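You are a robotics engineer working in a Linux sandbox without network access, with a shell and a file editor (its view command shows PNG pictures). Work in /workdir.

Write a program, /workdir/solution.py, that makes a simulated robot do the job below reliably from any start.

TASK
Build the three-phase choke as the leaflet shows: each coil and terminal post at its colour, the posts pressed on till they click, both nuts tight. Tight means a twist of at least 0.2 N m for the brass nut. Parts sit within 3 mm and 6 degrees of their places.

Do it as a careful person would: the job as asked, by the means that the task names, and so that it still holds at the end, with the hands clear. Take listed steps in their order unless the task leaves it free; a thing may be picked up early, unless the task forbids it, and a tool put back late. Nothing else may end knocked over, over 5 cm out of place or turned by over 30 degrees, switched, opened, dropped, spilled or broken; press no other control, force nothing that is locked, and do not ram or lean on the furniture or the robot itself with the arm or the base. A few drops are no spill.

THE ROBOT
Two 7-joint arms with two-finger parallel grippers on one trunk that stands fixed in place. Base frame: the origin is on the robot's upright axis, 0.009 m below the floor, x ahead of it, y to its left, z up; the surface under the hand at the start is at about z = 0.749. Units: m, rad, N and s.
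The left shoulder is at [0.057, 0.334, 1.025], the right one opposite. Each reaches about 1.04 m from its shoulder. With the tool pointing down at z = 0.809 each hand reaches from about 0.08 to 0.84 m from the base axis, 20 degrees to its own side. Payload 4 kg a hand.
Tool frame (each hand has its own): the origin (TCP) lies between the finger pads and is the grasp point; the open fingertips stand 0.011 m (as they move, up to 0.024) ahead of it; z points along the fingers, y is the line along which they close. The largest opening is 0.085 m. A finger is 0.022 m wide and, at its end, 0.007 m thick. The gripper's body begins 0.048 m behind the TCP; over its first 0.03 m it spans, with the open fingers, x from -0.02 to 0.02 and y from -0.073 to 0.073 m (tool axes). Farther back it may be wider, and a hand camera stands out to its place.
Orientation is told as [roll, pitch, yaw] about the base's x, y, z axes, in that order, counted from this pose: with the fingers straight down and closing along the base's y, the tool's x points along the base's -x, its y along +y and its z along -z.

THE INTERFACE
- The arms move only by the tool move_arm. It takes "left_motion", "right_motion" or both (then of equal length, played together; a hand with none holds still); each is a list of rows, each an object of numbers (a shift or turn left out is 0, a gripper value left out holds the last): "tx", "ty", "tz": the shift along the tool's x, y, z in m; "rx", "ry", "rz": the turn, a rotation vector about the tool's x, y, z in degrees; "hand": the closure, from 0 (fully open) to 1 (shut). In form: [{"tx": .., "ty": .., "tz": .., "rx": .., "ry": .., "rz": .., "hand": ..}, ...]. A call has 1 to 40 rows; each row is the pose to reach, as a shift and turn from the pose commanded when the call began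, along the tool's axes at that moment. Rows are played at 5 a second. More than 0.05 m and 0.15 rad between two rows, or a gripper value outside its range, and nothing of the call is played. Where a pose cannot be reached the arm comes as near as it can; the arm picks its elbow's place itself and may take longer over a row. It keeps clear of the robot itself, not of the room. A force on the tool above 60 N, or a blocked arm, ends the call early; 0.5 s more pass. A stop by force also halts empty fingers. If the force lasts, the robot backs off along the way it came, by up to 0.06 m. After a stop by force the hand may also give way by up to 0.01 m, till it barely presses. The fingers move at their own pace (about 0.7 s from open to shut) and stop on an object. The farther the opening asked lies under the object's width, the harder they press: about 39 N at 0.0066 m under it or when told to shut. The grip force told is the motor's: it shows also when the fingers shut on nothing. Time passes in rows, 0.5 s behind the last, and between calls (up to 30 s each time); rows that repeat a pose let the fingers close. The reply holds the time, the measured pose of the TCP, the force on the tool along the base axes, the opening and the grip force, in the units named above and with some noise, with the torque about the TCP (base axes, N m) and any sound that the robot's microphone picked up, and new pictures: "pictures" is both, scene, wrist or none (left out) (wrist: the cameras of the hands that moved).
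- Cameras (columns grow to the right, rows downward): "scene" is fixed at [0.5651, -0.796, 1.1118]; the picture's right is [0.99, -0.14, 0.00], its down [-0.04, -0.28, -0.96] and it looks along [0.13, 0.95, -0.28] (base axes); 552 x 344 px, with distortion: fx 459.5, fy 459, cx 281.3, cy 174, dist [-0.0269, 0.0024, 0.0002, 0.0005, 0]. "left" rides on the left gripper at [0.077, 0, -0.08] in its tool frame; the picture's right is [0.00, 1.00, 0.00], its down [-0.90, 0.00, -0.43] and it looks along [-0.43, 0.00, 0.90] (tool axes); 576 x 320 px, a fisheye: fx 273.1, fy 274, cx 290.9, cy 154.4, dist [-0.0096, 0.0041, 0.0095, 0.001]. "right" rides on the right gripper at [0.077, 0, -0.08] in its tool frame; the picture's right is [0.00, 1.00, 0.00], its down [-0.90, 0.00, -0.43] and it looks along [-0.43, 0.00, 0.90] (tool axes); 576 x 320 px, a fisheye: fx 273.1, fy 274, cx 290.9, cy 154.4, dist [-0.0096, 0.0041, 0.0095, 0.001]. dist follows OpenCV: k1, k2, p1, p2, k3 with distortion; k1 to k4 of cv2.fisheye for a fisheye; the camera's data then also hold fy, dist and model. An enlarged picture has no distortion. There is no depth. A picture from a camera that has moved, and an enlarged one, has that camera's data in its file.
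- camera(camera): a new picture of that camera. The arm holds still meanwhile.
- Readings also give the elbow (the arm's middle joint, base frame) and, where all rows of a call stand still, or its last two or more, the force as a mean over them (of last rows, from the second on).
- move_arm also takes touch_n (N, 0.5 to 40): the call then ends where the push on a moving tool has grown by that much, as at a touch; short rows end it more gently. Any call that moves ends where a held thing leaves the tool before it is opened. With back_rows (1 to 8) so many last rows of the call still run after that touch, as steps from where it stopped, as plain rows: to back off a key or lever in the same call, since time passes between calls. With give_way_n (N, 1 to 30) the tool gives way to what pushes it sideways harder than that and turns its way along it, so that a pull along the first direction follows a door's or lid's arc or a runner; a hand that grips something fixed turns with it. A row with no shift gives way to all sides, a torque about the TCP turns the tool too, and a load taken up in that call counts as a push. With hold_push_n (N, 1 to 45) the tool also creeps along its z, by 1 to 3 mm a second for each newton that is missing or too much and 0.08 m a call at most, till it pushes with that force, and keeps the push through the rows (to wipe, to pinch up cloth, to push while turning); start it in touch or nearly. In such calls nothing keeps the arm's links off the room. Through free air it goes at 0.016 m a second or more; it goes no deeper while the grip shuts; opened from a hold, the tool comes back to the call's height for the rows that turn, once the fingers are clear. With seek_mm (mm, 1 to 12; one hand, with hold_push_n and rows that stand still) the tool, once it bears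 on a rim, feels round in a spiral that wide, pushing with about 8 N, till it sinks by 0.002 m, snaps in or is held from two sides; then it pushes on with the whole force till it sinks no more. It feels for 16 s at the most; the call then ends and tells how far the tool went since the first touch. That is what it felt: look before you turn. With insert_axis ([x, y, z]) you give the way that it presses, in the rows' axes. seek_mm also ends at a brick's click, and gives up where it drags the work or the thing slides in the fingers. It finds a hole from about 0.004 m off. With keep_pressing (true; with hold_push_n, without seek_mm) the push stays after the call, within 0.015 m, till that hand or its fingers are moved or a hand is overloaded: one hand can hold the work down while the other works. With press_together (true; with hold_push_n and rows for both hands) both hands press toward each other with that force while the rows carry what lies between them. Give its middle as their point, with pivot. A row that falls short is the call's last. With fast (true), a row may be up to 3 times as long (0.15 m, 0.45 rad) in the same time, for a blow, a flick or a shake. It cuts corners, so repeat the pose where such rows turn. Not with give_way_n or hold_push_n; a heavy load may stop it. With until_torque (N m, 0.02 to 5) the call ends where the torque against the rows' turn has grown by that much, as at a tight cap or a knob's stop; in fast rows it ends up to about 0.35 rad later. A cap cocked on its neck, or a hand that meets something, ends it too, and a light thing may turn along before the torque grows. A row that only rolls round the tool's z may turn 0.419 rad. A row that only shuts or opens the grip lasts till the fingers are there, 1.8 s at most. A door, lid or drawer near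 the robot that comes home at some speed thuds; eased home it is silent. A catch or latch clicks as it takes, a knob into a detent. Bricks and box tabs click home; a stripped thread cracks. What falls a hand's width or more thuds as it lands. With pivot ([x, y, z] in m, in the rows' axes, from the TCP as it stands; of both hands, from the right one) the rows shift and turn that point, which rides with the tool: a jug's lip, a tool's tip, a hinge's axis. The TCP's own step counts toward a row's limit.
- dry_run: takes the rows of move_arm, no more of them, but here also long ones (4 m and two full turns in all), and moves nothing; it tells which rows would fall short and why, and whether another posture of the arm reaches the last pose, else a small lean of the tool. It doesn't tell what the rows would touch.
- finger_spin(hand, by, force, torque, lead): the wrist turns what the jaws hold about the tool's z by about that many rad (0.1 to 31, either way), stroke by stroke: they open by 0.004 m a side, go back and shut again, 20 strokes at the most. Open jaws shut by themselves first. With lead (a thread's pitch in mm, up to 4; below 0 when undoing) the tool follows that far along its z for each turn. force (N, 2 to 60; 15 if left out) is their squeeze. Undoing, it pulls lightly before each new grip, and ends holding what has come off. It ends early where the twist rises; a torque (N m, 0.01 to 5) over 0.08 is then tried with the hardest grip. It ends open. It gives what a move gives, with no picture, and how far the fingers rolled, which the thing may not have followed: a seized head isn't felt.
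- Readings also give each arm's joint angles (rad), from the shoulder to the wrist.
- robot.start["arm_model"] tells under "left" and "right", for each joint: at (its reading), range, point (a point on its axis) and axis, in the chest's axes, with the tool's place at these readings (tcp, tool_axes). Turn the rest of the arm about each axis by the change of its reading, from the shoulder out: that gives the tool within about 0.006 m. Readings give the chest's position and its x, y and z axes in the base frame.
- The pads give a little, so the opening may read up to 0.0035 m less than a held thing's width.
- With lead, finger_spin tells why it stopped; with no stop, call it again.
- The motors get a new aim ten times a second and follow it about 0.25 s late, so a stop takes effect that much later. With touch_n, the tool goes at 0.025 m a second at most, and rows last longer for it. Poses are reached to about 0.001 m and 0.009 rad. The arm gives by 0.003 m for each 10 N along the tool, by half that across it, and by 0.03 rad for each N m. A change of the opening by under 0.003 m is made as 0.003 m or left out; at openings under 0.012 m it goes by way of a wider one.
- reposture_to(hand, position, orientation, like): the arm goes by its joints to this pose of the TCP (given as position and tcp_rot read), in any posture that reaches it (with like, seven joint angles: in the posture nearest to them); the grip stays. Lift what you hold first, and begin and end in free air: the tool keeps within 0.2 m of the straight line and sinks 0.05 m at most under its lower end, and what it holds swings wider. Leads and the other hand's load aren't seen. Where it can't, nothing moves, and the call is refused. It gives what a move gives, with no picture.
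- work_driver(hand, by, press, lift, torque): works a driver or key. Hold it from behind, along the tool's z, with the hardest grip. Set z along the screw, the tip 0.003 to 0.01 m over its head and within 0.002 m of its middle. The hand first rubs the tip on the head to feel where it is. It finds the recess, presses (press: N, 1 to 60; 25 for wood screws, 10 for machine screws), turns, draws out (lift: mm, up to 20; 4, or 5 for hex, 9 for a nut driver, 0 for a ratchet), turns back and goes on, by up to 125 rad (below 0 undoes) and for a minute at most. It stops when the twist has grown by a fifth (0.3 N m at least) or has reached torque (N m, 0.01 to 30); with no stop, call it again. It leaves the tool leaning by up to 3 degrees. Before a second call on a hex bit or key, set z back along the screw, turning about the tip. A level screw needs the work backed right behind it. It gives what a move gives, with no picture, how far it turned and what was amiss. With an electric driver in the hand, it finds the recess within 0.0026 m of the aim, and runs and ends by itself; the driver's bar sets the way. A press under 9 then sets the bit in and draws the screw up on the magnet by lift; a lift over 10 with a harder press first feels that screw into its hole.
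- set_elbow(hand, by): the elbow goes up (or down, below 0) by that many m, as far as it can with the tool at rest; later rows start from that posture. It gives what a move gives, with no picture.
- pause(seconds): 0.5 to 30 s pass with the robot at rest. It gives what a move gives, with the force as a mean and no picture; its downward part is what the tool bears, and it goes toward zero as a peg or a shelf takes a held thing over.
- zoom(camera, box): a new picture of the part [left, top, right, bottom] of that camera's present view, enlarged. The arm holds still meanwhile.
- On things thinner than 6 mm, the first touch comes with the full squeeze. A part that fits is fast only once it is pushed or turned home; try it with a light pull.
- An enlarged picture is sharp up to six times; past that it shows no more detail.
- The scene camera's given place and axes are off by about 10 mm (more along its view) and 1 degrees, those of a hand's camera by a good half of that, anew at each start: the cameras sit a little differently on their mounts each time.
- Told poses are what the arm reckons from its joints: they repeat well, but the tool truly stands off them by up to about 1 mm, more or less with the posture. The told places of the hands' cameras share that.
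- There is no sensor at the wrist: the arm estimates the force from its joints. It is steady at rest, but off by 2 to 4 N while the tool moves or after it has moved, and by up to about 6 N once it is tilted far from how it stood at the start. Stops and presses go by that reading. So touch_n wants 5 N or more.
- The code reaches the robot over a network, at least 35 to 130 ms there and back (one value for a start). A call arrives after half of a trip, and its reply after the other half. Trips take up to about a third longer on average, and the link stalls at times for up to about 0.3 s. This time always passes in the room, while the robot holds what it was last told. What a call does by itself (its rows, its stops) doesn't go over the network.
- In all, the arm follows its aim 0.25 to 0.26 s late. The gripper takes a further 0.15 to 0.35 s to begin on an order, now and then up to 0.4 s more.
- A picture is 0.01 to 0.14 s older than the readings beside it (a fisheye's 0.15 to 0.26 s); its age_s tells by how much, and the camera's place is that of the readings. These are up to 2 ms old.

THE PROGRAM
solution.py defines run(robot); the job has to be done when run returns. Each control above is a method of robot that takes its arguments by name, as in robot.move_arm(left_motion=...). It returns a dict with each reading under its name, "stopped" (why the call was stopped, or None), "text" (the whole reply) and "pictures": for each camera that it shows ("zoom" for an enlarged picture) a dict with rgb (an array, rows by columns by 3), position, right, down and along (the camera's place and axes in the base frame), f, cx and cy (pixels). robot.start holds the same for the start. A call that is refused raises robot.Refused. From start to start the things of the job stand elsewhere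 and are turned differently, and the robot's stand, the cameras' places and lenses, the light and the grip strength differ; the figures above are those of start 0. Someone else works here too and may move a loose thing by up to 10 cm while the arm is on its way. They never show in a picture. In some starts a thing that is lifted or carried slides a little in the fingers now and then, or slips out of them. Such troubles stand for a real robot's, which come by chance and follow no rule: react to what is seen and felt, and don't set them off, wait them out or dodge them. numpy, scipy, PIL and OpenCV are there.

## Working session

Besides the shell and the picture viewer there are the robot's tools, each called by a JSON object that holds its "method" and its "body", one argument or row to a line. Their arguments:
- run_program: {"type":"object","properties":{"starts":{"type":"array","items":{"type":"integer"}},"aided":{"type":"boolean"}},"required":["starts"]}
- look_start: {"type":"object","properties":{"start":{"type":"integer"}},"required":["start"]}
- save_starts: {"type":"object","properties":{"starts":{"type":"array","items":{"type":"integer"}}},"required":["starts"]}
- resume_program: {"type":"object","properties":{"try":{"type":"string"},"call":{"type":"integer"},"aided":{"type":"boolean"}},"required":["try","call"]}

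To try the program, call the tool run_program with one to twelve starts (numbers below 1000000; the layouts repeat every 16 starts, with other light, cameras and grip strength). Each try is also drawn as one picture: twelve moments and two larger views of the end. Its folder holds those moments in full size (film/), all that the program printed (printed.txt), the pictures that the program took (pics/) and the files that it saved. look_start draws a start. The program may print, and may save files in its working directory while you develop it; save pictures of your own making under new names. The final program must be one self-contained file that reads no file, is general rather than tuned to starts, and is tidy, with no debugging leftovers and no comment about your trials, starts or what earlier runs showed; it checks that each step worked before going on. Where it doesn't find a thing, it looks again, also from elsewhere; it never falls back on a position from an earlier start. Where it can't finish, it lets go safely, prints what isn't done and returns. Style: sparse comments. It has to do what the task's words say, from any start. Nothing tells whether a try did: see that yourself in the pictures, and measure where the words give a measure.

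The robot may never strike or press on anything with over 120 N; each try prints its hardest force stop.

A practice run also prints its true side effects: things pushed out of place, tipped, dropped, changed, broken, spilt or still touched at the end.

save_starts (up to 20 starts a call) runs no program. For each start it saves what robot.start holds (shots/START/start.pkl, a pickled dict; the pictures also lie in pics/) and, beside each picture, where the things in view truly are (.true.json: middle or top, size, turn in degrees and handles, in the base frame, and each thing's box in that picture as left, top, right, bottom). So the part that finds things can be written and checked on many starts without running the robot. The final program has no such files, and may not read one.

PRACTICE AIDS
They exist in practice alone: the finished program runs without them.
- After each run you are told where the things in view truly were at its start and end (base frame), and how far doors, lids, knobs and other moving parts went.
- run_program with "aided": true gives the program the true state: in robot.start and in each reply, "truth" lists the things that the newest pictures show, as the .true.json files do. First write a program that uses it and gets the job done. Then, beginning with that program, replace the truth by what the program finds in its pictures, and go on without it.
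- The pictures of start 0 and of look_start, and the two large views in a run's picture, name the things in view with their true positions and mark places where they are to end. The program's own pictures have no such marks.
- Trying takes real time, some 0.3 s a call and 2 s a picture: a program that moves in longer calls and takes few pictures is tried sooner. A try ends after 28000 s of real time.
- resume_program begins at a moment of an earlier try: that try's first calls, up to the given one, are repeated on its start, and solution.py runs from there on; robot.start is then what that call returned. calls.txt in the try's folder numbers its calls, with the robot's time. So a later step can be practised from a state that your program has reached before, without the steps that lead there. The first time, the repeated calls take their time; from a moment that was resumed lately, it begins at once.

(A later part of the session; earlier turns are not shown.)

```bash
cd /workdir && cat dev/vision.py dev/world.py
```

```text
from parts import *

# ---------------------------------------------------------------- seeing

DIRECTIONS = 12


class View:
    """An enlarged (pinhole) picture of a hand camera, with the pose and opening of that hand."""

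    def __init__(self, picture, tool, mount, width):
        self.f, self.centre = float(picture["f"]), np.array([picture["cx"], picture["cy"]], float)
        self.tool, self.camera, self.width = tool, tool @ mount, width
        self.hand = hand_shape(round(width, 3))
        self.image = cv2.GaussianBlur(np.asarray(picture["rgb"], np.float32), (0, 0), 1.0)
        self.size = np.array(self.image.shape[1::-1])
        dx, dy = (cv2.Sobel(self.image, cv2.CV_32F, *order) for order in ((1, 0), (0, 1)))
        self.noise = max(float(np.median(np.hypot(dx, dy).max(2))) / 8, 0.35)
        self.slopes, self.distances, self.maps = (dx, dy), None, {}

    def project(self, points):
        return points[..., :2] / np.maximum(points[..., 2:], 0.01) * self.f + self.centre

    def shows(self, pixels, border=3):
        return ((pixels > border) & (pixels < self.size - 1 - border)).all(-1)

    def edge_distances(self):
        if self.distances is None:
            dx, dy = self.slopes
            level = 64 * min(self.noise, 1.1)
            edges = cv2.Canny((8 * dx).astype(np.int16), (8 * dy).astype(np.int16), 2.2 * level, 4 * level,
                              L2gradient=True) > 0
            angle = 0.5 * np.arctan2(*(cv2.GaussianBlur(part.sum(2), (0, 0), 1.5)
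                                       for part in (2 * dx * dy, dx * dx - dy * dy)))
            self.distances = []
            for k in range(DIRECTIONS):
                chosen = np.ones(edges.shape, np.uint8)
                chosen[edges] = np.abs(wrap(angle[edges] - k * np.pi / DIRECTIONS, np.pi)) > 0.38
                self.distances.append(np.minimum(cv2.distanceTransform(chosen, cv2.DIST_L2, 3), 200))
        return self.distances

    def edge_map(self, slack):
        """For each direction: how near an edge each pixel lies, less what clutter would give by chance."""
        slack = 1.4 ** round(np.log(max(slack, 1.4)) / np.log(1.4))
        if slack not in self.maps:
            maps = np.zeros((DIRECTIONS, *self.image.shape[:2]), np.float32)
            span = int(10 * slack) | 1
            for k, distance in enumerate(self.edge_distances()):
                near = np.maximum(1 - (distance / (1.8 * slack)) ** 2, 0)
                maps[k, 1:-1, 1:-1] = (near - 0.8 * np.maximum(cv2.blur(near, (span, span)) - 0.35, 0))[1:-1, 1:-1]
            self.maps[slack] = maps
        return self.maps[slack]


class Sight:
    """One shape in one view. Its poses are given in the parent frame; others are (shape, base pose) that may hide it."""

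    def __init__(self, view, shape, parent=None, others=(), behind_hand=True):
        self.view, self.shape = view, shape
        self.to_camera = inverse(view.camera) @ (np.eye(4) if parent is None else parent)
        others = list(others) + ([(view.hand, view.tool)] if behind_hand else [])
        self.others = [(other, inverse(frame) @ view.camera) for other, frame in others]

    def visible(self, frame, points, clip=True):
        in_camera = self.to_camera @ frame
        if not clip:
            return np.nonzero(~self.shape.hides(inverse(in_camera)[:3, 3], points))[0]
        seen = place(in_camera, points)
        index = np.nonzero(self.view.shows(self.view.project(seen)))[0]
        index = index[~self.shape.hides(inverse(in_camera)[:3, 3], points[index])]
        for other, from_camera in self.others:
            if len(index):
                index = index[~other.hides(from_camera[:3, 3], place(from_camera, seen[index]), 0.7 * MM)]
        return index

    def outline(self, frame, most, clip=True):
        """Visible edge samples: their places in the camera frame, normals in the picture and weights."""
        in_camera = self.to_camera @ frame
        points = self.shape.edge_points(inverse(in_camera)[:3, 3])
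        index = self.visible(frame, points, clip)
        if len(index) > most:
            index = index[np.linspace(0, len(index) - 1, most).astype(int)]
        seen = place(in_camera, points[index])
        along = self.shape.tangents[index] @ in_camera[:3, :3].T
        across = unit(along[:, :2] * seen[:, 2:] - seen[:, :2] * along[:, 2:])[:, ::-1] * (-1, 1)
        return seen, across, self.shape.trust[index] * np.linalg.norm(np.cross(along, unit(seen)), axis=1)

    def exposure(self, frame):
        """The share of the shape's near side that this view shows."""
        eye = inverse(self.to_camera @ frame)[:3, 3]
        points = self.shape.edge_points(eye)
        return len(self.visible(frame, points)) / max(1, (~self.shape.hides(eye, points)).sum())

    def agreement(self, frame, shifts, slack, most=70, clip=True):
        """How well picture edges follow the outline, for each shift of the frame; 1 is all along."""
        seen, across, weight = self.outline(frame, most, clip)
        if len(seen) < 12:
            return np.zeros(len(shifts))
        view = self.view
        maps = view.edge_map(slack * view.f / max(seen[:, 2].mean(), 0.05))
        direction = np.round(np.arctan2(across[:, 1], across[:, 0]) * DIRECTIONS / np.pi).astype(int) % DIRECTIONS
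        seen, shifts = seen.astype(np.float32), (shifts @ self.to_camera[:3, :3].T).astype(np.float32)
        scale = np.float32(view.f) / np.maximum(seen[:, 2] + shifts[:, 2:], np.float32(0.01))
        u, v = (np.clip((seen[:, k] + shifts[:, k, None]) * scale + np.float32(view.centre[k] + 0.5),
                        0, int(view.size[k]) - 1).astype(np.int32) for k in (0, 1))
        return maps.take((direction * view.size[1] + v) * view.size[0] + u) @ weight / weight.sum()

    def edges_near(self, frame, window):
        """The picture edge next to each outline sample, to a fraction of a pixel."""
        seen, across, weight = self.outline(frame, 450)
        if not len(seen):
            return seen, across, across, weight
        view = self.view
        pixels = view.project(seen)
        reach = max(2.0, window * view.f / seen[:, 2].mean())
        steps = np.arange(-np.ceil(reach) - 1, np.ceil(reach) + 1.1, 0.5)
        lines = pixels[:, None] + across[:, None] * steps[:, None]
        profile = 0
        for aside in (-2, 0, 2):
            grid = (lines + aside * (across[:, ::-1] * (-1, 1))[:, None]).astype(np.float32)
            profile += cv2.remap(view.image, grid, None, cv2.INTER_LINEAR, borderMode=cv2.BORDER_REPLICATE) / 3
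        slope = np.linalg.norm(profile[:, 2:] - profile[:, :-2], axis=2)
        before, at, after = slope[:, :-2], slope[:, 1:-1], slope[:, 2:]
        peaks = (at >= before) & (at > after) & (at > 2.2 * min(view.noise, 1.1))
        merit = peaks * np.sqrt(at) * np.exp(-(steps[2:-2] / reach) ** 2)
        best = (np.arange(len(seen)), merit.argmax(1))
        bend = np.minimum(before[best] - 2 * at[best] + after[best], -1e-6)
        offset = steps[2:-2][best[1]] + 0.25 * (before[best] - after[best]) / bend
        found = merit[best] > 0
        weight = weight * np.minimum(at[best] / 6, 1)
        return seen[found], (pixels + across * offset[:, None])[found], across[found], weight[found]

    def colour(self, frame, patch=0):
        points = self.shape.patches[patch]
        index = self.visible(frame, points)
        if len(index) < 2:
            return None
        u, v = np.round(self.view.project(place(self.to_camera @ frame, points[index]))).astype(int).T
        return np.median(self.view.image[v, u], axis=0)


def refine(sights, frame, spread, prior=None, windows=(2.5, 1.5, 0.8, 0.5)):
    """Fit a pose to the picture edges. Spread is how far (m, rad; parent axes) it may lie from the prior."""
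    prior = frame if prior is None else prior
    stiffness = 1 / np.square(spread)
    for window in windows:
        matches = []
        for sight in sights:
            seen, pixels, across, weight = sight.edges_near(frame, window * MM)
            if len(seen) > 5:
                matches.append((sight, place(inverse(sight.to_camera @ frame), seen), pixels, across, weight))
        for _ in range(4):
            normal = np.diag(stiffness)
            pull = -stiffness * np.r_[frame[:3, 3] - prior[:3, 3], turn_of(frame @ inverse(prior))]
            for sight, points, pixels, across, weight in matches:
                seen = place(sight.to_camera @ frame, points)
                scale = sight.view.f / seen[:, 2]
                error = ((sight.view.project(seen) - pixels) * across).sum(1)
                by_shift = np.c_[across, -(across * seen[:, :2]).sum(1) / seen[:, 2]] * scale[:, None]
                by_shift = by_shift @ sight.to_camera[:3, :3]
                slope = np.c_[by_shift, np.cross(points @ frame[:3, :3].T, by_shift)]
                tolerance = np.maximum(0.4 * window * MM * scale, 0.6)
                weight = weight / (1 + (error / tolerance) ** 2) * min(1, 120 / len(seen)) / 0.6 ** 2
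                normal += slope.T @ (slope * weight[:, None])
                pull -= slope.T @ (weight * error)
            step = np.linalg.solve(normal, pull)
            frame = pose(frame[:3, 3] + step[:3], pose(turn=step[3:])[:3, :3] @ frame[:3, :3])
    return frame


def quality(sights, frame):
    shares = np.array([sight.exposure(frame) for sight in sights])
    scores = [sight.agreement(frame, np.zeros((1, 3)), 0.4 * MM, 400)[0] for sight in sights]
    return float(shares @ scores / max(shares.sum(), 0.12))


def lattice(reach, step):
    """Shifts on a grid that spans this far each way along x, y and z."""
    axes = [np.arange(-round(r / step), round(r / step) + 1) * step for r in reach]
    return np.stack(np.meshgrid(*axes, indexing="ij"), -1).reshape(-1, 3)


def best_fit(sights, frames, shifts, slack, spread, prior=None, tries=4):
    """Search every frame at every shift, refine the likeliest, and give the best (quality, pose)."""
    leads = []
    for frame in frames:
        scores = sum(sight.agreement(frame, shifts, slack) for sight in sights)
        for _ in range(2 if len(frames) > 1 else tries):
            best = scores.argmax()
            leads.append((scores[best], shifted(frame, shifts[best])))
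            scores = np.where(np.linalg.norm(shifts - shifts[best], axis=1) < 3 * slack, -1, scores)
    leads.sort(key=lambda lead: -lead[0])
    fits = [refine(sights, frame, spread, prior) for _, frame in leads[:tries]]
    return max(((quality(sights, frame), frame) for frame in fits), key=lambda fit: fit[0])


def fit_mount(views):
    """The camera's true pose in the tool frame, from pictures of the finger pads. Gives (quality, mount)."""
    sights = [Sight(view, pads_shape(view.width), view.tool, behind_hand=False) for view in views]
    spread = (0.01, 0.01, 0.01, 0.012, 0.012, 0.012)
    score, error = best_fit(sights, [np.eye(4)], lattice((0.018,) * 3, 0.0012), 0.0009, spread, np.eye(4), 6)
    error = refine(sights, error, spread, np.eye(4), (0.6, 0.4, 0.3))
    return score, inverse(error) @ inverse(views[0].tool) @ views[0].camera


def scan(view, shape, rests, middle, reach, slack, others=()):
    """Leads (score, pose) for a shape that lies in one of these rests within reach of a point of the table."""
    sight, leads = Sight(view, shape, None, others), []
    tile = min(0.1, 2 * max(reach))
    shifts = lattice((tile / 2, tile / 2, 0), 1.4 * slack)
    for centre in lattice((reach[0] - tile / 2, reach[1] - tile / 2, 0), tile) + middle:
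        if not view.shows(view.project(place(sight.to_camera, centre)), -40):
            continue
        for rest in rests:
            frame = shifted(rest, centre)
            scores = sight.agreement(frame, shifts, slack, 60, clip=False)
            for _ in range(3):
                best = scores.argmax()
                if scores[best] < 0.35:
                    break
                leads.append((scores[best], shifted(frame, shifts[best])))
                scores[np.linalg.norm(shifts - shifts[best], axis=1) < 0.012] = 0
    return leads


def distinct(leads, gap, most):
    """The best of the leads (score, pose, ...) that lie at least gap apart."""
    kept = []
    for lead in sorted(leads, key=lambda lead: -lead[0]):
        if len(kept) < most and all(length(lead[1][:3, 3] - other[1][:3, 3]) > gap for other in kept):
            kept.append(lead)
    return kept


def tint(sights, frame, patch=0):
    """A patch's chroma as a complex number, and its brightness against the picture's. None where no view shows it."""
    chroma, brightness = [], []
    for sight in sights:
        colour = sight.colour(frame, patch)
        if colour is not None:
            red, green, blue = colour
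            chroma.append(complex(red - (green + blue) / 2, 0.866 * (green - blue)) / max(*colour, 20))
            brightness.append(colour.max() / np.median(sight.view.image[::8, ::8].max(2)))
    return (np.mean(chroma), min(brightness)) if chroma else None
from arm import *

# ---------------------------------------------------------------- what lies where

CHROMAS = {"red": 0.52 * np.exp(0.2j), "yellow": 0.54 * np.exp(0.72j), "blue": 0.18 * np.exp(-2.4j)}
LEANS = tuple(np.arange(-9, 10) / 10)
QUARTER = np.pi / 2


class Grasp:
    """A tool pose in a part's frame. The pads reach down to low (mm) and, if edge is given, no farther ahead than it."""

    def __init__(self, width, low, heading, lean, middle=0.0, edge=None, cost=0.0):
        corner = 11 * (np.cos(lean) + abs(np.sin(lean)))
        ahead = max(middle - low - corner, 0) * np.tan(lean) if edge is None else edge - corner
        self.width, self.cost = width * MM, cost + abs(lean) + 0.3 * max(-lean, 0)
        self.frame = (flat(0, 0, 0, heading) @ tool_pose((ahead * MM, 0, (low + corner) * MM), 0, lean)
                      @ pose((0, 0, 0.011 - tip_depth(self.width))))


def grasps(width, low, headings=(0.0,), leans=LEANS, **options):
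    return [Grasp(width, low, heading, lean, **options) for heading in headings for lean in leans]


class Kind:
    """A sort of part. It looks the same in so many turns about its upright; falls are the other ways it can lie."""

    def __init__(self, name, shape, turns, holds, falls=(), looks=None):
        self.name, self.shape, self.looks, self.round = name, shape, looks, turns > 2
        self.turns = [flat(0, 0, 0, 2 * np.pi * k / turns) for k in range(turns)]
        self.grasps = sorted(holds, key=lambda grasp: grasp.cost)
        self.falls = [shifted(pose(turn=turn), -UP * place(pose(turn=turn), shape.skin)[:, 2].min()) for turn in falls]


FOOT = Kind("foot", foot_shape(), 1, grasps(38.4, 8, (0, np.pi)), looks="marked")
BAR = Kind("clamp bar", bar_shape(), 1, grasps(38, 1.8, (0, np.pi)), looks="marked")
YOKE = Kind("yoke", yoke_shape(), 2, grasps(30, 2.5), looks="dark")
COIL = Kind("coil", coil_shape(), 2, grasps(56, 22, middle=46) + grasps(46, 22, (QUARTER,), middle=46, cost=0.5),
            [(QUARTER, 0, 0), (0, QUARTER, 0)], "coloured")
PACK = Kind("pack", pack_shape(), 2, grasps(20, 50, (QUARTER,), LEANS[9:], edge=4.0), [(QUARTER, 0, 0)], "dark")
SLEEVE = Kind("sleeve", sleeve_shape(), 24, grasps(15, 68, middle=84), [(0, QUARTER, 0)], "red")
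NUT = Kind("nut", nut_shape(), 24, grasps(25.3, 3), [(0, QUARTER, 0), (0, np.pi, 0)], "yellow")
POST = Kind("post", post_shape(), 24, grasps(20, 3), [(0, QUARTER, 0)], "coloured")
CORE = Kind("core", pack_shape(15.0), 2, [])
RACK = Kind("rack of packs", rack_shape(), 2, [], looks="dark")
KIT = ((FOOT, 1), (BAR, 1), (COIL, 3), (SLEEVE, 2), (RACK, 1), (YOKE, 1), (POST, 3), (NUT, 2))


def colour_name(chroma):
    return min(CHROMAS, key=lambda name: abs(CHROMAS[name] - chroma))


class Part:
    """Colours are those of its patches. Once it is built in, seat is its pose on the foot."""

    def __init__(self, kind, frame, colours, score):
        self.kind, self.frame, self.colours, self.score, self.seat = kind, frame, colours, score, None

    def __str__(self):
        return f"{self.colours[0]} {self.kind.name}" if self.kind.looks == "coloured" else self.kind.name

    def skin(self):
        return place(self.frame, self.kind.shape.skin)


class Relief:
    """The height of all that stands on the table, each thing widened by a margin."""

    CORNER, SIZE = np.array([0.0, -0.8]), (1200, 1600)

    def __init__(self, solids, table, margin):
        self.heights = np.full(self.SIZE, table, np.float32)
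        hulls = [place(frame, hull) for shape, frame in solids for hull in shape.hulls()]
        angle = np.arange(12) * np.pi / 6
        disc = margin * np.c_[np.cos(angle), np.sin(angle)]
        for hull in sorted(hulls, key=lambda hull: hull[:, 2].max()):
            cells = np.round((hull[:, None, :2] + disc - self.CORNER).reshape(-1, 2)[:, ::-1] / MM).astype(np.int32)
            cv2.fillConvexPoly(self.heights, cv2.convexHull(cells), float(hull[:, 2].max()))

    def rise(self, points):
        """How far these points would have to be raised to lie above everything."""
        i, j = np.clip(np.round((points[:, :2] - self.CORNER) / MM).astype(int), 0, np.subtract(self.SIZE, 1)).T
        return float((self.heights[i, j] - points[:, 2]).max())


class Bench:
    def __init__(self):
        self.table, self.parts, self.holders, self.spread = 0.74, [], {}, None

    def of(self, kind):
        return [part for part in self.parts if part.kind is kind]

    @property
    def foot(self):
        return self.of(FOOT)[0]

    def solids(self, *ignored):
        for part in self.parts:
            if part.seat is not None:
                part.frame = self.foot.frame @ part.seat
        return ([(part.kind.shape, part.frame) for part in self.parts if part not in ignored]
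                + list(self.holders.values()))

    def relief(self, margin, *ignored):
        return Relief(self.solids(*ignored), self.table, margin)

    def sights(self, views, shape, frame, *ignored, parent=None):
        spot = (frame if parent is None else parent @ frame)[:3, 3]
        others = [solid for solid in self.solids(*ignored) if length(solid[1][:3, 3] - spot) < 0.22]
        sights = [Sight(view, shape, parent, others) for view in views]
        return [sight for sight in sights if sight.exposure(frame) > 0.03]

    def appraise(self, kind, views, frame, ignored):
        """The part that the views show at this pose, or None if its colours or its place rule it out."""
        sights = [sight for sight in self.sights(views, kind.shape, frame, *ignored) if sight.exposure(frame) > 0.3]
        tints = [tint(sights, frame, patch) for patch in range(len(kind.shape.patches))]
        if None in tints:
            return None
        colours = [colour_name(chroma) for chroma, _ in tints]
        plausible = {"marked": len(set(colours)) == 3, "dark": tints[0][1] < 0.85 and abs(tints[0][0]) < 0.45,
                     "coloured": True}.get(kind.looks, colours == [kind.looks])
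        if not plausible:
            return None
        fits = [best_fit([sight], [frame], lattice((0.005, 0.005, 0), MM), MM, self.leeway(kind, frame), None, 1)
                for sight in sights]
        shares = np.array([sight.exposure(frame) for sight in sights])
        scores = np.array([score for score, _ in fits])
        shift = np.average([(fit - frame)[:3, 3] for _, fit in fits], 0, shares * scores ** 2 + 1e-9)
        return Part(kind, shifted(frame, shift), colours, shares @ scores / max(shares.sum(), 0.6))

    def leeway(self, kind, frame):
        """How freely a fit may move a part that rests on the table."""
        height = 0.0004 if self.of(FOOT) else 0.02
        return 0.02, 0.02, height, 0.002, 0.002, 1e-5 if kind.round and abs(frame[2, 2]) > 0.7 else 0.2

    def candidates(self, kind, views, middle, reach, ignored=(), fallen=False):
        """All that looks like this kind of part within reach of a point of the table, the likeliest first."""
        ways = [pose((0, 0, RACK_FLOOR * MM))] if kind in (PACK, SLEEVE) else []
        ways += [np.eye(4)] * (fallen or not ways) + kind.falls * fallen
        relief, found = self.relief(0, *ignored), []
        for way in ways:
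            radius = np.linalg.norm(place(way, kind.shape.skin)[:, :2], axis=1).max()
            slack = float(np.clip(radius / 14, 0.0015, 0.004))
            upright = abs(way[2, 2]) > 0.7
            span = np.pi if upright else 2 * np.pi
            count = 1 if kind.round and upright else int(span * radius / slack / 2)
            rests = [flat(0, 0, 0, span * k / count) @ way for k in range(count)]
            leads = [(*lead, view) for view in views
                     for lead in scan(view, kind.shape, rests, np.r_[middle[:2], self.table], reach, slack)]
            for _, frame, view in distinct(leads, 0.008, 14):
                for turn in ((0, np.pi) if kind is FOOT else (0,)):
                    fit = refine([Sight(view, kind.shape)], frame @ flat(0, 0, 0, turn), self.leeway(kind, frame), None,
                                 (1.5 * slack / MM, slack / MM, 2.0, 1.5))
                    centre = place(fit, kind.shape.skin).mean(0)
                    if relief.rise(np.array([[*centre[:2], self.table]])) < (0.03 if kind in self.holders else 0.002):
                        found.append(self.appraise(kind, views, fit, ignored))
        return sorted((part for part in found if part and part.score > 0.42), key=lambda part: -part.score)

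    def take_stock(self, views):
        """Find the whole kit in these views. Gives the names of what is missing."""
        self.parts, self.holders, missing = [], {}, []
        for kind, count in KIT:
            for part in self.candidates(kind, views, (0.65, 0.0), (0.35, 0.45)):
                note("candidate", part, round(part.score, 2), part.frame[:3, 3], round(np.degrees(yaw_of(part.frame))))  #dbg
                twins = self.of(kind)
                taken = any(length((part.frame - twin.frame)[:3, 3]) < 0.018
                            or (kind.looks == "coloured" and twin.colours == part.colours) for twin in twins)
                if len(twins) < count and not taken:
                    self.parts.append(part)
            if len(self.of(kind)) < count:
                missing.append(kind.name)
            elif kind is FOOT:
                self.table = self.foot.frame[2, 3]
            elif kind is SLEEVE:
                first, second = (part.frame[:2, 3] for part in self.of(SLEEVE))
                frame = flat(*(first + second) / 2, self.table, np.arctan2(*(second - first)[::-1]))
                self.holders[SLEEVE] = block_shape(45, 18, 23.7), frame
            elif kind is RACK:
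                rack = self.parts.pop()
                self.holders[PACK] = block_shape(70, 62.4, 20), rack.frame
                self.parts += [Part(PACK, rack.frame @ pose((0, y * MM, RACK_FLOOR * MM)), rack.colours, rack.score)
                               for y in (-RACK_PITCH, 0, RACK_PITCH)]
        if self.parts:
            self.spread = cv2.convexHull(np.float32([part.frame[:2, 3] for part in self.parts]))
        return missing
```

```bash
cd /workdir && cat dev/hands.py dev/job.py dev/dbg.py; cat lg.sh
```

```text
from world import *

# ---------------------------------------------------------------- handling parts

FINGER_ROOM = 0.012
Plan = namedtuple("Plan", "cost arm width hold goal")


class Handler:
    """Finds, picks, carries and sets down parts, with one arm at work at a time."""

    def __init__(self, robot):
        self.robot, self.bench = robot, Bench()
        self.arms = [Arm(robot, "left"), Arm(robot, "right")]
        self.arm, self.load, self.held = self.arms[0], None, None

    @staticmethod
    def rest_pose(arm):
        return tool_pose((0.33, arm.side * 0.42, 1.05), arm.side * 0.1)

    def use(self, arm):
        if arm is not self.arm:
            self.travel(self.rest_pose(self.arm))
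            self.arm = arm

    def travel(self, target, width=None):
        """Go to a pose, over all that stands on the table."""
        arm = self.arm
        points = hand_shape(round(max(width or 0, arm.width), 3), True).skin
        if self.load:
            points = np.vstack([points, place(self.held, self.load.kind.shape.skin)])
        narrow, wide = (self.bench.relief(margin, self.load) for margin in (0.003, 0.018))
        line = path = [arm.aim] + arm.between(arm.aim, target, 0.02)
        heights = np.array([frame[2, 3] for frame in line])
        for _ in range(2):
            needs = []
            for frame in path:
                spots = place(frame, points)
                away = min(length((frame - end)[:2, 3]) for end in (arm.aim, target))
                rise = (narrow if away < 0.03 else wide).rise(spots) + (0.005 if away < 0.03 else 0.015)
                needs.append(frame[2, 3] + max(rise, self.bench.table + min(away, 0.065) - spots[:, 2].min()))
            heights = np.maximum(heights, maximum_filter1d(needs, 3))
            heights = np.minimum(np.maximum.accumulate(heights), np.maximum.accumulate(heights[::-1])[::-1])
            path = [arm.pulled_in(shifted(frame, UP * (height - frame[2, 3]))) for frame, height in zip(line, heights)]
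        corners = [arm.aim] + path[:1] + path + path[-1:] + [arm.pulled_in(target)]
        arm.glide([frame for a, b in zip(corners, corners[1:]) for frame in arm.between(a, b, 0.025)], width)

    # ------------------------------------------------------------ looking

    def overview(self, arm, spot, reach, aside=0.0):
        self.use(arm)
        spot = np.r_[spot[:2], self.bench.table]
        self.travel(arm.vantage(spot, max(2.25 * reach, 0.3), aside), None if self.load else WIDEST)
        return arm.look(spot + reach * np.array([(1, 0, 0), (-1, 0, 0), (0, 1, 0), (0, -1, 0)]))

    def overviews(self, aside=0.0):
        return [self.overview(arm, (x, arm.side * y), 0.19, aside) for arm in self.arms
                for x, y in ((0.5, 0.24), (0.78, 0.24), (0.75, 0), (0.5, 0))]

    def close_up(self, points, margin=0.012):
        return self.arm.look(np.vstack([points + margin * way for way in np.r_[np.eye(3), -np.eye(3)]]))

    def locate(self, part, views=None):
        """Fit a part anew near where it was. Gives whether it is there."""
        kind = part.kind
        ignored = (part, self.load)
        sights = self.bench.sights(views or [self.close_up(part.skin())], kind.shape, part.frame, *ignored)
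        if not sights:
            return False
        if self.load:
            for sight in sights:
                sight.others.append((self.load.kind.shape, inverse(self.held) @ self.arm.mount))
        leeway = self.bench.leeway(kind, part.frame)
        if kind is FOOT:
            leeway = (0.02, 0.02, 0.002, 0.004, 0.004, 0.2)
        turns = (0,) if leeway[5] < 0.01 else (0, -0.03, 0.03, -0.06, 0.06)
        frames = [pose(part.frame[:3, 3], flat(0, 0, 0, turn)[:3, :3] @ part.frame[:3, :3]) for turn in turns]
        score, frame = best_fit(sights, frames, lattice((0.01, 0.01, 0), 1.2 * MM), MM, leeway, part.frame, 3)
        note("  locate", part, round(score, 2), "moved", mm(inverse(part.frame) @ frame), "at", mm(frame))  #dbg
        show(str(part), sights, frame)  #dbg
        if score < 0.5:
            return False
        part.frame = pose(frame[:3, 3], flat(0, 0, 0, turn_of(frame @ inverse(part.frame))[2])[:3, :3] @ part.frame[:3, :3])
        if kind is FOOT:
            self.bench.table = frame[2, 3]
            self.seen_foot = frame
        return True

    def locate_load(self):
        """Fit the held part's pose in the hand."""
        kind, arm = self.load.kind, self.arm
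        view = self.close_up(place(arm.tool @ self.held, kind.shape.skin), 0.004)
        sights = [Sight(view, kind.shape, view.tool)]
        frames = [pose(turn=(0, tip, 0)) @ self.held for tip in np.arange(-4, 5) * 0.03]
        spread = (0.004, 0.0004, 0.004, 0.006, 0.1, 0.006)
        score, held = best_fit(sights, frames, lattice((0.008, 0, 0.012), MM), 0.8 * MM, spread, self.held)
        note("  in hand", self.load, round(score, 2), "moved", np.round((held - self.held)[:3, 3] * 1e3, 2), np.round(turn_of(held @ inverse(self.held)) * 1e3))  #dbg
        show("held " + str(self.load), sights, held)  #dbg
        if score > 0.4:
            self.held = held

    def search(self, part):
        """Find a part that is no longer where it was."""
        bench, spot = self.bench, part.frame[:3, 3]
        ignored = [other for other in bench.parts if other is part or (part.kind is FOOT and other.seat is not None)]
        for wide, aside in ((False, 0.0), (True, 0.0), (True, 0.7)):
            if wide:
                found = bench.candidates(part.kind, self.overviews(aside), (0.65, 0), (0.35, 0.45), ignored, True)
            else:
                views = [self.overview(self.arm, spot, 0.17, turn) for turn in (0.0, 0.9)]
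                found = bench.candidates(part.kind, views, spot, (0.15, 0.15), ignored, True)
            for other in found:
                note("  search", other, round(other.score, 2), mm(other.frame))  #dbg
                if other.score > 0.62 and (part.kind.looks != "coloured" or other.colours == part.colours):
                    part.frame, part.colours = other.frame, other.colours
                    return
        raise Trouble(f"the {part} is nowhere to be seen")

    # ------------------------------------------------------------ planning

    def effort(self, arm, tool, width, rise, reliefs):
        """The cost of bringing the open hand down to a pose from this far above it."""
        cost = arm.strain(tool)
        if cost < np.inf:
            cost = max(cost, arm.strain(shifted(tool, UP * rise)))
        if cost == np.inf or abs(tool[2, 1]) > 0.12 or tool[2, 2] > -0.6:
            return np.inf
        points = place(tool, hand_shape(round(width + FINGER_ROOM, 3), True).skin)
        if reliefs[0].rise(points) > -0.0005:
            return np.inf
        way = tool[:3, 3] - arm.shoulder
        askew = abs(arm.heading(tool)[0] - np.arctan2(way[1], way[0]) - 0.3 * arm.side)
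        return cost + 0.6 * (reliefs[1].rise(points) > 0) + 0.08 * askew ** 2

    def plan(self, part, start, goals, rise, arms=None, upright=False):
        """The best arm and grasp to take a part from one pose to any of the goals, or None."""
        kind, bench, best = part.kind, self.bench, None
        rest = bench.solids(part)
        roomy = Relief(rest, bench.table, 0.009)
        at_start = Relief(rest + [(kind.shape, start)], bench.table, 0.003), roomy
        at_goal = bench.relief(0.003, part, *(other for other in bench.of(PACK) if kind is PACK and other.seat is not None))
        for grasp in kind.grasps[:1] if upright else kind.grasps:
            if best and grasp.cost > best.cost:
                break
            for arm in arms or self.arms:
                cost, hold = min(((self.effort(arm, start @ turn @ grasp.frame, grasp.width, 0.05, at_start), turn @ grasp.frame)
                                  for turn in kind.turns), key=lambda option: option[0])
                if cost < np.inf:
                    more, goal = min(((self.effort(arm, goal @ grasp.frame, grasp.width, rise, (at_goal, roomy)), goal)
                                      for goal in goals), key=lambda option: option[0])
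                    if grasp.cost + cost + more < (best.cost if best else np.inf):
                        best = Plan(grasp.cost + cost + more, arm, grasp.width, hold, goal @ grasp.frame @ inverse(hold))
        return best

    def free_places(self, part, near, yaws):
        """Poses on the bare table, within the spread of the kit, where a part has room; the nearest first."""
        relief = self.bench.relief(0.022, part)
        spots = sorted(lattice((0.3, 0.3, 0), 0.02)[:, :2] + near[:2], key=lambda spot: length(spot - near[:2]))
        for spot, yaw in product(spots, yaws):
            frame = flat(*spot, self.bench.table, yaw)
            if (cv2.pointPolygonTest(self.bench.spread, tuple(spot), False) > 0
                    and relief.rise(place(frame, part.kind.shape.skin * (1, 1, 0))) < MM):
                yield frame

    def relay(self, part, goals, rise, arms, upright):
        """A plan that sets the part down where another grasp can take it on to its goal, or None."""
        kind, yaw = part.kind, yaw_of(goals[0])
        places = self.free_places(part, goals[0][:3, 3] - (0.12, 0, 0), (yaw,) if kind.round else (yaw, yaw + 0.5, yaw - 0.5))
        for frame in islice(places, 0, 200, 5):
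            if self.plan(part, frame, goals, rise, arms, upright):
                plan = self.plan(part, part.frame, [frame @ turn for turn in kind.turns], 0.05)
                if plan:
                    return plan
        return None

    # ------------------------------------------------------------ picking and setting down

    def pick(self, part, plan):
        """Gives whether the part now hangs in the hand; if not, the plan has to be made anew."""
        self.use(plan.arm)
        arm, before, opening = plan.arm, part.frame, plan.width + FINGER_ROOM
        lowest = place(before @ plan.hold, hand_shape(round(opening, 3)).skin)[:, 2].min()
        rise = UP * (part.skin()[:, 2].max() + 0.014 - lowest if part.kind is not FOOT else 0.035)
        self.travel(shifted(before @ plan.hold, rise), opening)
        if not self.locate(part):
            self.search(part)
            return False
        if length((part.frame - before)[:3, 3]) > 0.006:
            return False
        tool = part.frame @ plan.hold
        arm.settle(arm.pulled_in(shifted(tool, rise)), (0, 0, 0.01))
        if arm.sink(tool[2, 3]):
            short = arm.tool[2, 3] - tool[2, 3]
            note("  touched", round(short * 1e3, 1))  #dbg
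            arm.shift(UP * 0.002 if short < 0.003 else rise)
            if short >= 0.003:
                return False
        arm.set_width(max(plan.width - 0.012, 0))
        note("  grip", arm.width, arm.force, "off", mm(inverse(tool) @ arm.tool))  #dbg
        if not -0.0045 < arm.width - plan.width < 0.002:
            arm.set_width(opening)
            arm.shift(rise)
            return False
        self.load, self.held = part, inverse(arm.tool) @ part.frame
        self.held = pose((0, -(self.held @ plan.hold)[1, 3], 0)) @ self.held
        arm.shift(UP * 0.03, 0.005)
        return True

    def release(self, room=0.008):
        """Let go of the held part and draw the hand up clear of it."""
        arm, part = self.arm, self.load
        part.frame, self.load = arm.tool @ self.held, None
        arm.set_width(arm.width + room + 0.002)
        self.back_off(part)

    def back_off(self, part):
        arm = self.arm
        lowest = place(arm.tool, hand_shape(round(arm.width, 3)).skin)[:, 2].min()
        arm.go(arm.pulled_in(shifted(arm.aim, UP * min(part.skin()[:, 2].max() + 0.012 - lowest, 0.05))), None, 0.008)

    def set_down(self, goal):
        """Stand the held part on the table."""
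        arm, part = self.arm, self.load
        self.travel(shifted(goal @ inverse(self.held), UP * 0.03))
        self.locate_load()
        tool = goal @ inverse(self.held)
        arm.settle(shifted(tool, UP * 0.015))
        arm.sink(tool[2, 3] - 0.006)
        note("  set down", mm(inverse(goal) @ arm.tool @ self.held), arm.force)  #dbg
        self.release()
        part.frame = goal

    def fetch(self, part, goals, rise, arms=None, upright=False):
        """Get a part into a hand that can take it to one of the goals. Gives that goal."""
        for _ in range(7):
            plan = self.plan(part, part.frame, goals, rise, arms, upright)
            step = plan or self.relay(part, goals, rise, arms, upright)
            if step is None:
                raise Trouble(f"the {part} is out of reach")
            note("plan", part, "direct" if plan else "relay " + mm(step.goal), step.arm.name, round(step.cost, 2), step.arm.heading(part.frame @ step.hold), step.arm.heading(step.goal @ step.hold))  #dbg
            if self.pick(part, step):
                if plan:
                    return plan.goal
                self.set_down(step.goal)
        raise Trouble(f"the {part} could not be picked up")
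from hands import *

# ---------------------------------------------------------------- the job

THREAD_PITCH, NUT_TORQUE = 1.25, 0.4


def seat_at(x, y, z, yaw=0.0):
    return flat(x * MM, y * MM, z * MM, yaw)


class Choke(Handler):
    def prepare(self):
        for arm in self.arms:
            if length(arm.joints - POSTURES[arm.name]) > 1.5:
                arm.unwind(self.rest_pose(arm))
            arm.go(self.rest_pose(arm))
            arm.calibrate()
        missing = self.bench.take_stock(self.overviews())
        if missing:
            raise Trouble("not found: " + ", ".join(missing))

    def hover(self, seat, rise):
        """Hold the part this far above its seat, by fresh looks at it and at the foot. Gives the seated tool pose."""
        arm, foot = self.arm, self.bench.foot
        aside = foot.frame[:3, 1] * -np.sign(foot.frame[0, 1]) * (0.085 if self.load.kind in (COIL, YOKE, BAR) else 0.03)
        self.travel(shifted(foot.frame @ seat @ inverse(self.held), UP * (rise + 0.008) + aside))
        self.locate_load()
        if not self.locate(foot):
            raise Trouble("the foot has moved")
        goal = self.seen_foot @ seat
        tool = goal @ inverse(self.held)
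        above = pose(goal[:3, 2] * rise) @ tool
        self.travel(above)
        arm.settle(above, self.held[:3, 3])
        return tool

    def fit(self, part, seats, entry, **options):
        """Fetch a part and lower it into one of these seats, which it enters entry mm above."""
        foot = self.bench.foot
        rise = (entry + 7) * MM
        seat = inverse(foot.frame) @ self.fetch(part, [foot.frame @ seat for seat in seats], max(rise + 0.008, 0.04), **options)
        for _ in range(4):
            tool = self.hover(seat, rise)
            touched = self.arm.sink(tool[2, 3] - 0.005, 0.012)
            gap = self.arm.tool[2, 3] - tool[2, 3]
            note("  sank", part, touched, round(gap * 1e3, 1), mm(inverse(self.seen_foot @ seat) @ self.arm.tool @ self.held), self.arm.force)  #dbg
            if gap < (0.0015 if part.kind not in (NUT, POST) else entry * MM + 0.001):
                return seat
            self.arm.shift(UP * (tool[2, 3] + rise - self.arm.aim[2, 3]), 0.005)
        raise Trouble(f"the {part} would not go in")

    def finish(self, part, seat):
        self.release()
        part.seat = seat
        self.bench.solids()
        self.locate(part)

    def squeeze(self, width, heading):
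        core = self.bench.foot.frame @ seat_at(0, 0, FLOOR_Z)
        reliefs = (self.bench.relief(0.003),) * 2
        options = [(grasp.cost + self.effort(arm, core @ grasp.frame, grasp.width, 0.045, reliefs) + 0.3 * (arm is not self.arm), arm, grasp)
                   for arm in self.arms for grasp in grasps(width, 48, (heading, heading + np.pi), middle=65)]
        cost, arm, grasp = min(options, key=lambda option: option[0])
        note("squeeze", cost, arm.name, arm.heading(core @ grasp.frame))  #dbg
        self.use(arm)
        self.travel(shifted(core @ grasp.frame, UP * 0.045), grasp.width + FINGER_ROOM)
        self.locate(self.bench.foot)
        tool = self.seen_foot @ seat_at(0, 0, FLOOR_Z) @ grasp.frame
        arm.settle(shifted(tool, UP * 0.04))
        arm.sink(tool[2, 3])
        arm.set_width(grasp.width - 0.012)
        note("  squeezed", arm.width, arm.force, mm(inverse(tool) @ arm.tool))  #dbg
        arm.set_width(grasp.width + 0.008)
        arm.shift(UP * 0.042)
        self.close_up(place(core, CORE.shape.skin))  #dbg

    def build(self):
        bench = self.bench
        self.prepare()
        foot = bench.foot
        across = lambda part: place(inverse(foot.frame), part.frame[:3, 3])[0]
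        for sleeve, x in zip(sorted(bench.of(SLEEVE), key=across), (-ROD_X, ROD_X)):
            self.finish(sleeve, self.fit(sleeve, [seat_at(x, 0, FLOOR_Z) @ turn for turn in SLEEVE.turns], ROD_Z - FLOOR_Z))
        for pack, y in zip(sorted(bench.of(PACK), key=lambda part: part.frame[0, 3]), (10.6, 0, -10.6)):
            self.finish(pack, self.fit(pack, [seat_at(0, y, FLOOR_Z)], 80 if y < 5 else 20))
        self.squeeze(20, QUARTER)
        self.squeeze(30, 0)
        for colour, x in zip(foot.colours, (-LEG_X, 0, LEG_X)):
            coil = next(part for part in bench.of(COIL) if part.colours == [colour])
            self.finish(coil, self.fit(coil, [seat_at(x, 0, WALL_Z) @ turn for turn in COIL.turns], LEG_Z - WALL_Z))
        yoke, bar = bench.of(YOKE)[0], bench.of(BAR)[0]
        self.finish(yoke, self.fit(yoke, [seat_at(0, 0, LEG_Z) @ turn for turn in YOKE.turns], 5))
        self.finish(bar, self.fit(bar, [seat_at(0, 0, YOKE_Z - BAR_LIP, 0 if bar.colours == foot.colours else np.pi)], ROD_Z - YOKE_Z))
        for nut, x in zip(sorted(bench.of(NUT), key=across), (-ROD_X, ROD_X)):
            seat = self.fit(nut, [seat_at(x, 0, BAR_Z) @ turn for turn in NUT.turns], ROD_Z - BAR_Z, upright=True)
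            arm = self.arm
            for _ in range(5):
                arm.read(self.robot.finger_spin(hand=arm.name, by=31, lead=THREAD_PITCH, torque=NUT_TORQUE))
                arm.lose_aim()
                note("  spun", mm(inverse(self.seen_foot @ seat) @ arm.tool @ self.held), arm.width, arm.force)  #dbg
                self.close_up(place(self.seen_foot @ seat, NUT.shape.skin))  #dbg
                if arm.reply["stopped"]:
                    break
            self.finish(nut, seat)
        for colour, x in zip(foot.colours, (-PIN_X, 0, PIN_X)):
            post = next(part for part in bench.of(POST) if part.colours == [colour])
            seat = self.fit(post, [seat_at(x, 0, BAR_Z) @ turn for turn in POST.turns], PIN_HEIGHT)
            arm = self.arm
            arm.play([arm.aim] * 10, hold_push_n=40, insert_axis=(-arm.aim[2, :3]).tolist())
            note("  pressed", mm(inverse(self.seen_foot @ seat) @ arm.tool @ self.held), arm.width, arm.force)  #dbg
            arm.play([shifted(arm.aim, UP * 0.01)] * 2)
            arm.lose_aim()
            note("  eased", mm(inverse(self.seen_foot @ seat) @ arm.tool @ self.held), arm.width, arm.force)  #dbg
            self.finish(post, seat)
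        self.travel(self.rest_pose(self.arm))


def run(robot):
    robot = Spy(robot)  #dbg
    choke = Choke(robot)
    try:
        choke.build()
    except Trouble as trouble:
        print("Not done:", trouble)
import time as _time
np.set_printoptions(precision=4, suppress=True, linewidth=200)
_LOG = {"file": None, "n": 0, "clock": 0, "calls": 0}
def note(*a):
    if _LOG["file"] is None: _LOG["file"] = open("log.txt", "w")
    print(f"[{_LOG['calls']} {_LOG['clock']:.0f}s]", *a, file=_LOG["file"], flush=True)
def mm(frame):
    return f"{np.round(frame[:3,3]*1e3,1)} {np.round(turn_of(frame)*1e3).astype(int)}"
def show(name, sights, frame):
    for k, s in enumerate(sights):
        im = np.clip(s.view.image[..., ::-1], 0, 255).astype(np.uint8).copy()
        for p in s.view.project(s.outline(frame, 2000)[0]): cv2.circle(im, (int(round(p[0])), int(round(p[1]))), 1, (0, 255, 0), -1)
        import pickle
        with open("fits.pkl", "ab") as f: pickle.dump((_LOG["calls"], name, s.view.f, s.view.centre, s.view.tool, s.view.camera, s.view.width, s.view.camera @ s.to_camera @ frame), f)
        cv2.imwrite(f"f{_LOG['calls']:04d}_{name.replace(' ','_')}{k}.jpg", im)
class Spy:
    def __init__(self, robot): self._r = robot; self.start = robot.start; self.Refused = robot.Refused
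    def __getattr__(self, name):
        f = getattr(self._r, name)
        def call(**kw):
            _LOG["calls"] += 1
            r = f(**kw)
            _LOG["clock"] = r.get("clock", _LOG["clock"]) or _LOG["clock"]
            if r.get("truth"): _LOG["truth"] = r["truth"]
            odd = {k: v for k, v in r.items() if k not in self.start and "allow a turn" not in k and k not in ("truth",) and "mean force" not in k and "times; it has" not in k and not k.startswith("stopped")}
            if (r.get("stopped") and "changed by as much" not in r["stopped"]) or odd: note("   ", name, str(r.get("stopped"))[:200], odd or "")
            return r
        return call
#!/bin/bash
grep -v -e candidate -e "mean force': \[[^}]*right_mean[^}]*}$" -e "times; it has" -e settle -e "changed by as much" runs/$1/log.txt | sed 's/np.float64//g; s/array//g; s/  */ /g; s/\[ /[/g' | cut -c1-${2:-170}
```

```bash
cd /workdir && cat dev/off.py mont.py; ls runs; ls runs/010_start2 | head -20; ls runs/010_start2 | wc -l
```

```text
import sys,json,pickle,glob
sys.path[:0]=['/workdir/dev','/workdir']
from arm import *
from mont import mont
def picture(fn):
    d=json.load(open(fn[:-4]+'.json')); d['rgb']=cv2.imread(fn)[...,::-1].copy(); return d
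def draw_boxes(img,view,shape,frame,col=(0,255,0)):
    T=inverse(view.camera)@frame
    for lo,hi in shape.boxes:
        c=np.array([[(lo,hi)[i][0],(lo,hi)[j][1],(lo,hi)[k][2]] for i in(0,1) for j in(0,1) for k in(0,1)])
        p=view.project(place(T,c))
        for a in range(8):
            for b in(1,2,4):
                if not a&b: cv2.line(img,tuple(map(int,p[a])),tuple(map(int,p[a|b])),col,1)
    for x,lo,hi,r in shape.drums:
        a=np.linspace(0,6.283,40)
        for z in(lo,hi):
            cv2.polylines(img,[view.project(place(T,np.c_[x+r*np.cos(a),r*np.sin(a),0*a+z])).astype(np.int32)],True,col,1)
def draw_outline(img,sight,frame,col=(0,255,0)):
    seen,ac,w=sight.outline(frame,2000)
    for p in sight.view.project(seen): img[int(round(p[1])),int(round(p[0]))]=col
def bgr(view): return np.clip(view.image[...,::-1],0,255).astype(np.uint8).copy()
def survey_views(start):
    d=f'/workdir/runs/008_start{start}'
    info=pickle.load(open(d+'/views.pkl','rb')); files=sorted(glob.glob(d+'/pics/*zoom.png'))
    files=files[3:7]+files[10:14]
    return [View(picture(f),*v) for (k,v),f in zip(info.items(),files)]
def truth(start):
    out={}
    for f in glob.glob(f'/workdir/shots/{start}/pics/*true.json'):
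        for t in json.load(open(f))['things']: out[(t['name'],tuple(t['centre']))]=t
    return list(out.values())
KEY={'foot':'foot','bar':'clamp','pack':'lamination','yoke':'yoke','coil':'coil','sleeve':'sleeve','nut':'nut','post':'post'}
def fits(run,match):
    """(call, name, view, frame in base) of logged fits."""
    d=f'/workdir/runs/{run}'; idx={}
    for j in glob.glob(d+'/pics/*zoom.json'):
        p=json.load(open(j)); idx.setdefault((p['f'],p['cx'],p['cy']),[]).append((j[:-5]+'.png',p['position']))
    out=[]
    with open(d+'/fits.pkl','rb') as f:
        while True:
            try: c,name,ff,cen,tool,cam,w,fr=pickle.load(f)
            except EOFError: break
            if not match(c,name): continue
            k=min(idx,key=lambda k:abs(k[0]-ff)+abs(k[1]-cen[0])+abs(k[2]-cen[1]))
            if abs(k[0]-ff)+abs(k[1]-cen[0])+abs(k[2]-cen[1])>.3: continue
            fn=min(idx[k],key=lambda a:abs(int(a[0].split('/')[-1][:-9])-c*1.13))[0]
            out.append((c,name,View(picture(fn),tool,inverse(tool)@cam,w),fr))
    return out
def fit_dims(make,p0,data,free,rounds=(1.5,1,.7,.5),sig=.5):
    """data: (view,frame,prior,spread). Alternating matches + joint least squares."""
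    from scipy.optimize import least_squares
    p=dict(p0); frames=[d[1] for d in data]
    for win in rounds:
        sh=make(**p); M=[]
        for (v,_,pr,sp),fr in zip(data,frames):
            s=Sight(v,sh); seen,pix,ac,w=s.edges_near(fr,win*MM); T=inverse(s.to_camera@fr)
            P=sh.edge_points(T[:3,3]); q=place(T,seen); i=np.linalg.norm(q[:,None]-P[None],axis=2).argmin(1); M.append((i,pix,ac,w))
        def unpack(x):
            return {**p,**dict(zip(free,x[:len(free)]))},[pose(f[:3,3]+d[:3]*MM,pose(turn=d[3:]*MM)[:3,:3]@f[:3,:3]) for f,d in zip(frames,x[len(free):].reshape(-1,6))]
        cache={}
        def res(x):
            pp,fs=unpack(x); key=tuple(x[:len(free)])
            if key not in cache: cache[key]=make(**pp)
            s2=cache[key]; r=[np.array([(pp[k]-p0[k])/sig*.3 for k in free])]
            for (v,_,pr,sp),fr,(i,pix,ac,w) in zip(data,fs,M):
                T=inverse(v.camera)@fr; e=((v.project(place(T,s2.edge_points(inverse(T)[:3,3])[i]))-pix)*ac).sum(1)
                r.append(np.sqrt(w)*np.sign(e)*np.sqrt(np.log1p(e*e/.5)))
                r.append(np.r_[(fr-pr)[:3,3],turn_of(fr@inverse(pr))]/sp)
            return np.concatenate(r)
        sol=least_squares(res,np.r_[[p[k] for k in free],np.zeros(6*len(data))],diff_step=None,max_nfev=8)
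        p,frames=unpack(sol.x); print(win,{k:round(float(p[k]),2) for k in free},round(sol.cost))
    return p,frames
import sys,cv2,numpy as np
def mont(out,cols,files,scale=1):
    ims=[cv2.imread(f) if isinstance(f,str) else f for f in files]
    h=max(i.shape[0] for i in ims);w=max(i.shape[1] for i in ims)
    rows=(len(ims)+cols-1)//cols
    g=np.zeros((rows*h,cols*w,3),np.uint8)
    for k,i in enumerate(ims): g[k//cols*h:k//cols*h+i.shape[0],k%cols*w:k%cols*w+i.shape[1]]=i
    if scale!=1: g=cv2.resize(g,None,fx=scale,fy=scale,interpolation=cv2.INTER_AREA if scale<1 else cv2.INTER_CUBIC)
    cv2.imwrite(out,g)
if __name__=='__main__':
    mont('/workdir/pics/m.png',int(sys.argv[1]),sys.argv[3:],float(sys.argv[2]))
002_start0
003_start0
004_start2
005_start2
005_start7
005_start9
006_start9
007_start0
007_start1
007_start10
007_start12
007_start13
007_start14
007_start15
007_start3
007_start4
007_start5
007_start6
007_start8
008_start0
008_start1
008_start10
008_start13
008_start2
008_start3
008_start5
008_start7
009_start2
010_start2
010_start7
011_start2
calls.txt
f0031_sleeve0.jpg
f0038_held_sleeve0.jpg
f0039_foot0.jpg
f0047_sleeve0.jpg
f0049_sleeve0.jpg
f0059_held_sleeve0.jpg
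f0060_foot0.jpg
f0068_sleeve0.jpg
f0071_pack0.jpg
f0078_held_pack0.jpg
f0079_foot0.jpg
f0086_pack0.jpg
f0088_pack0.jpg
f0098_held_pack0.jpg
f0099_foot0.jpg
f0109_pack0.jpg
f0111_pack0.jpg
f0121_held_pack0.jpg
f0122_foot0.jpg
76
```

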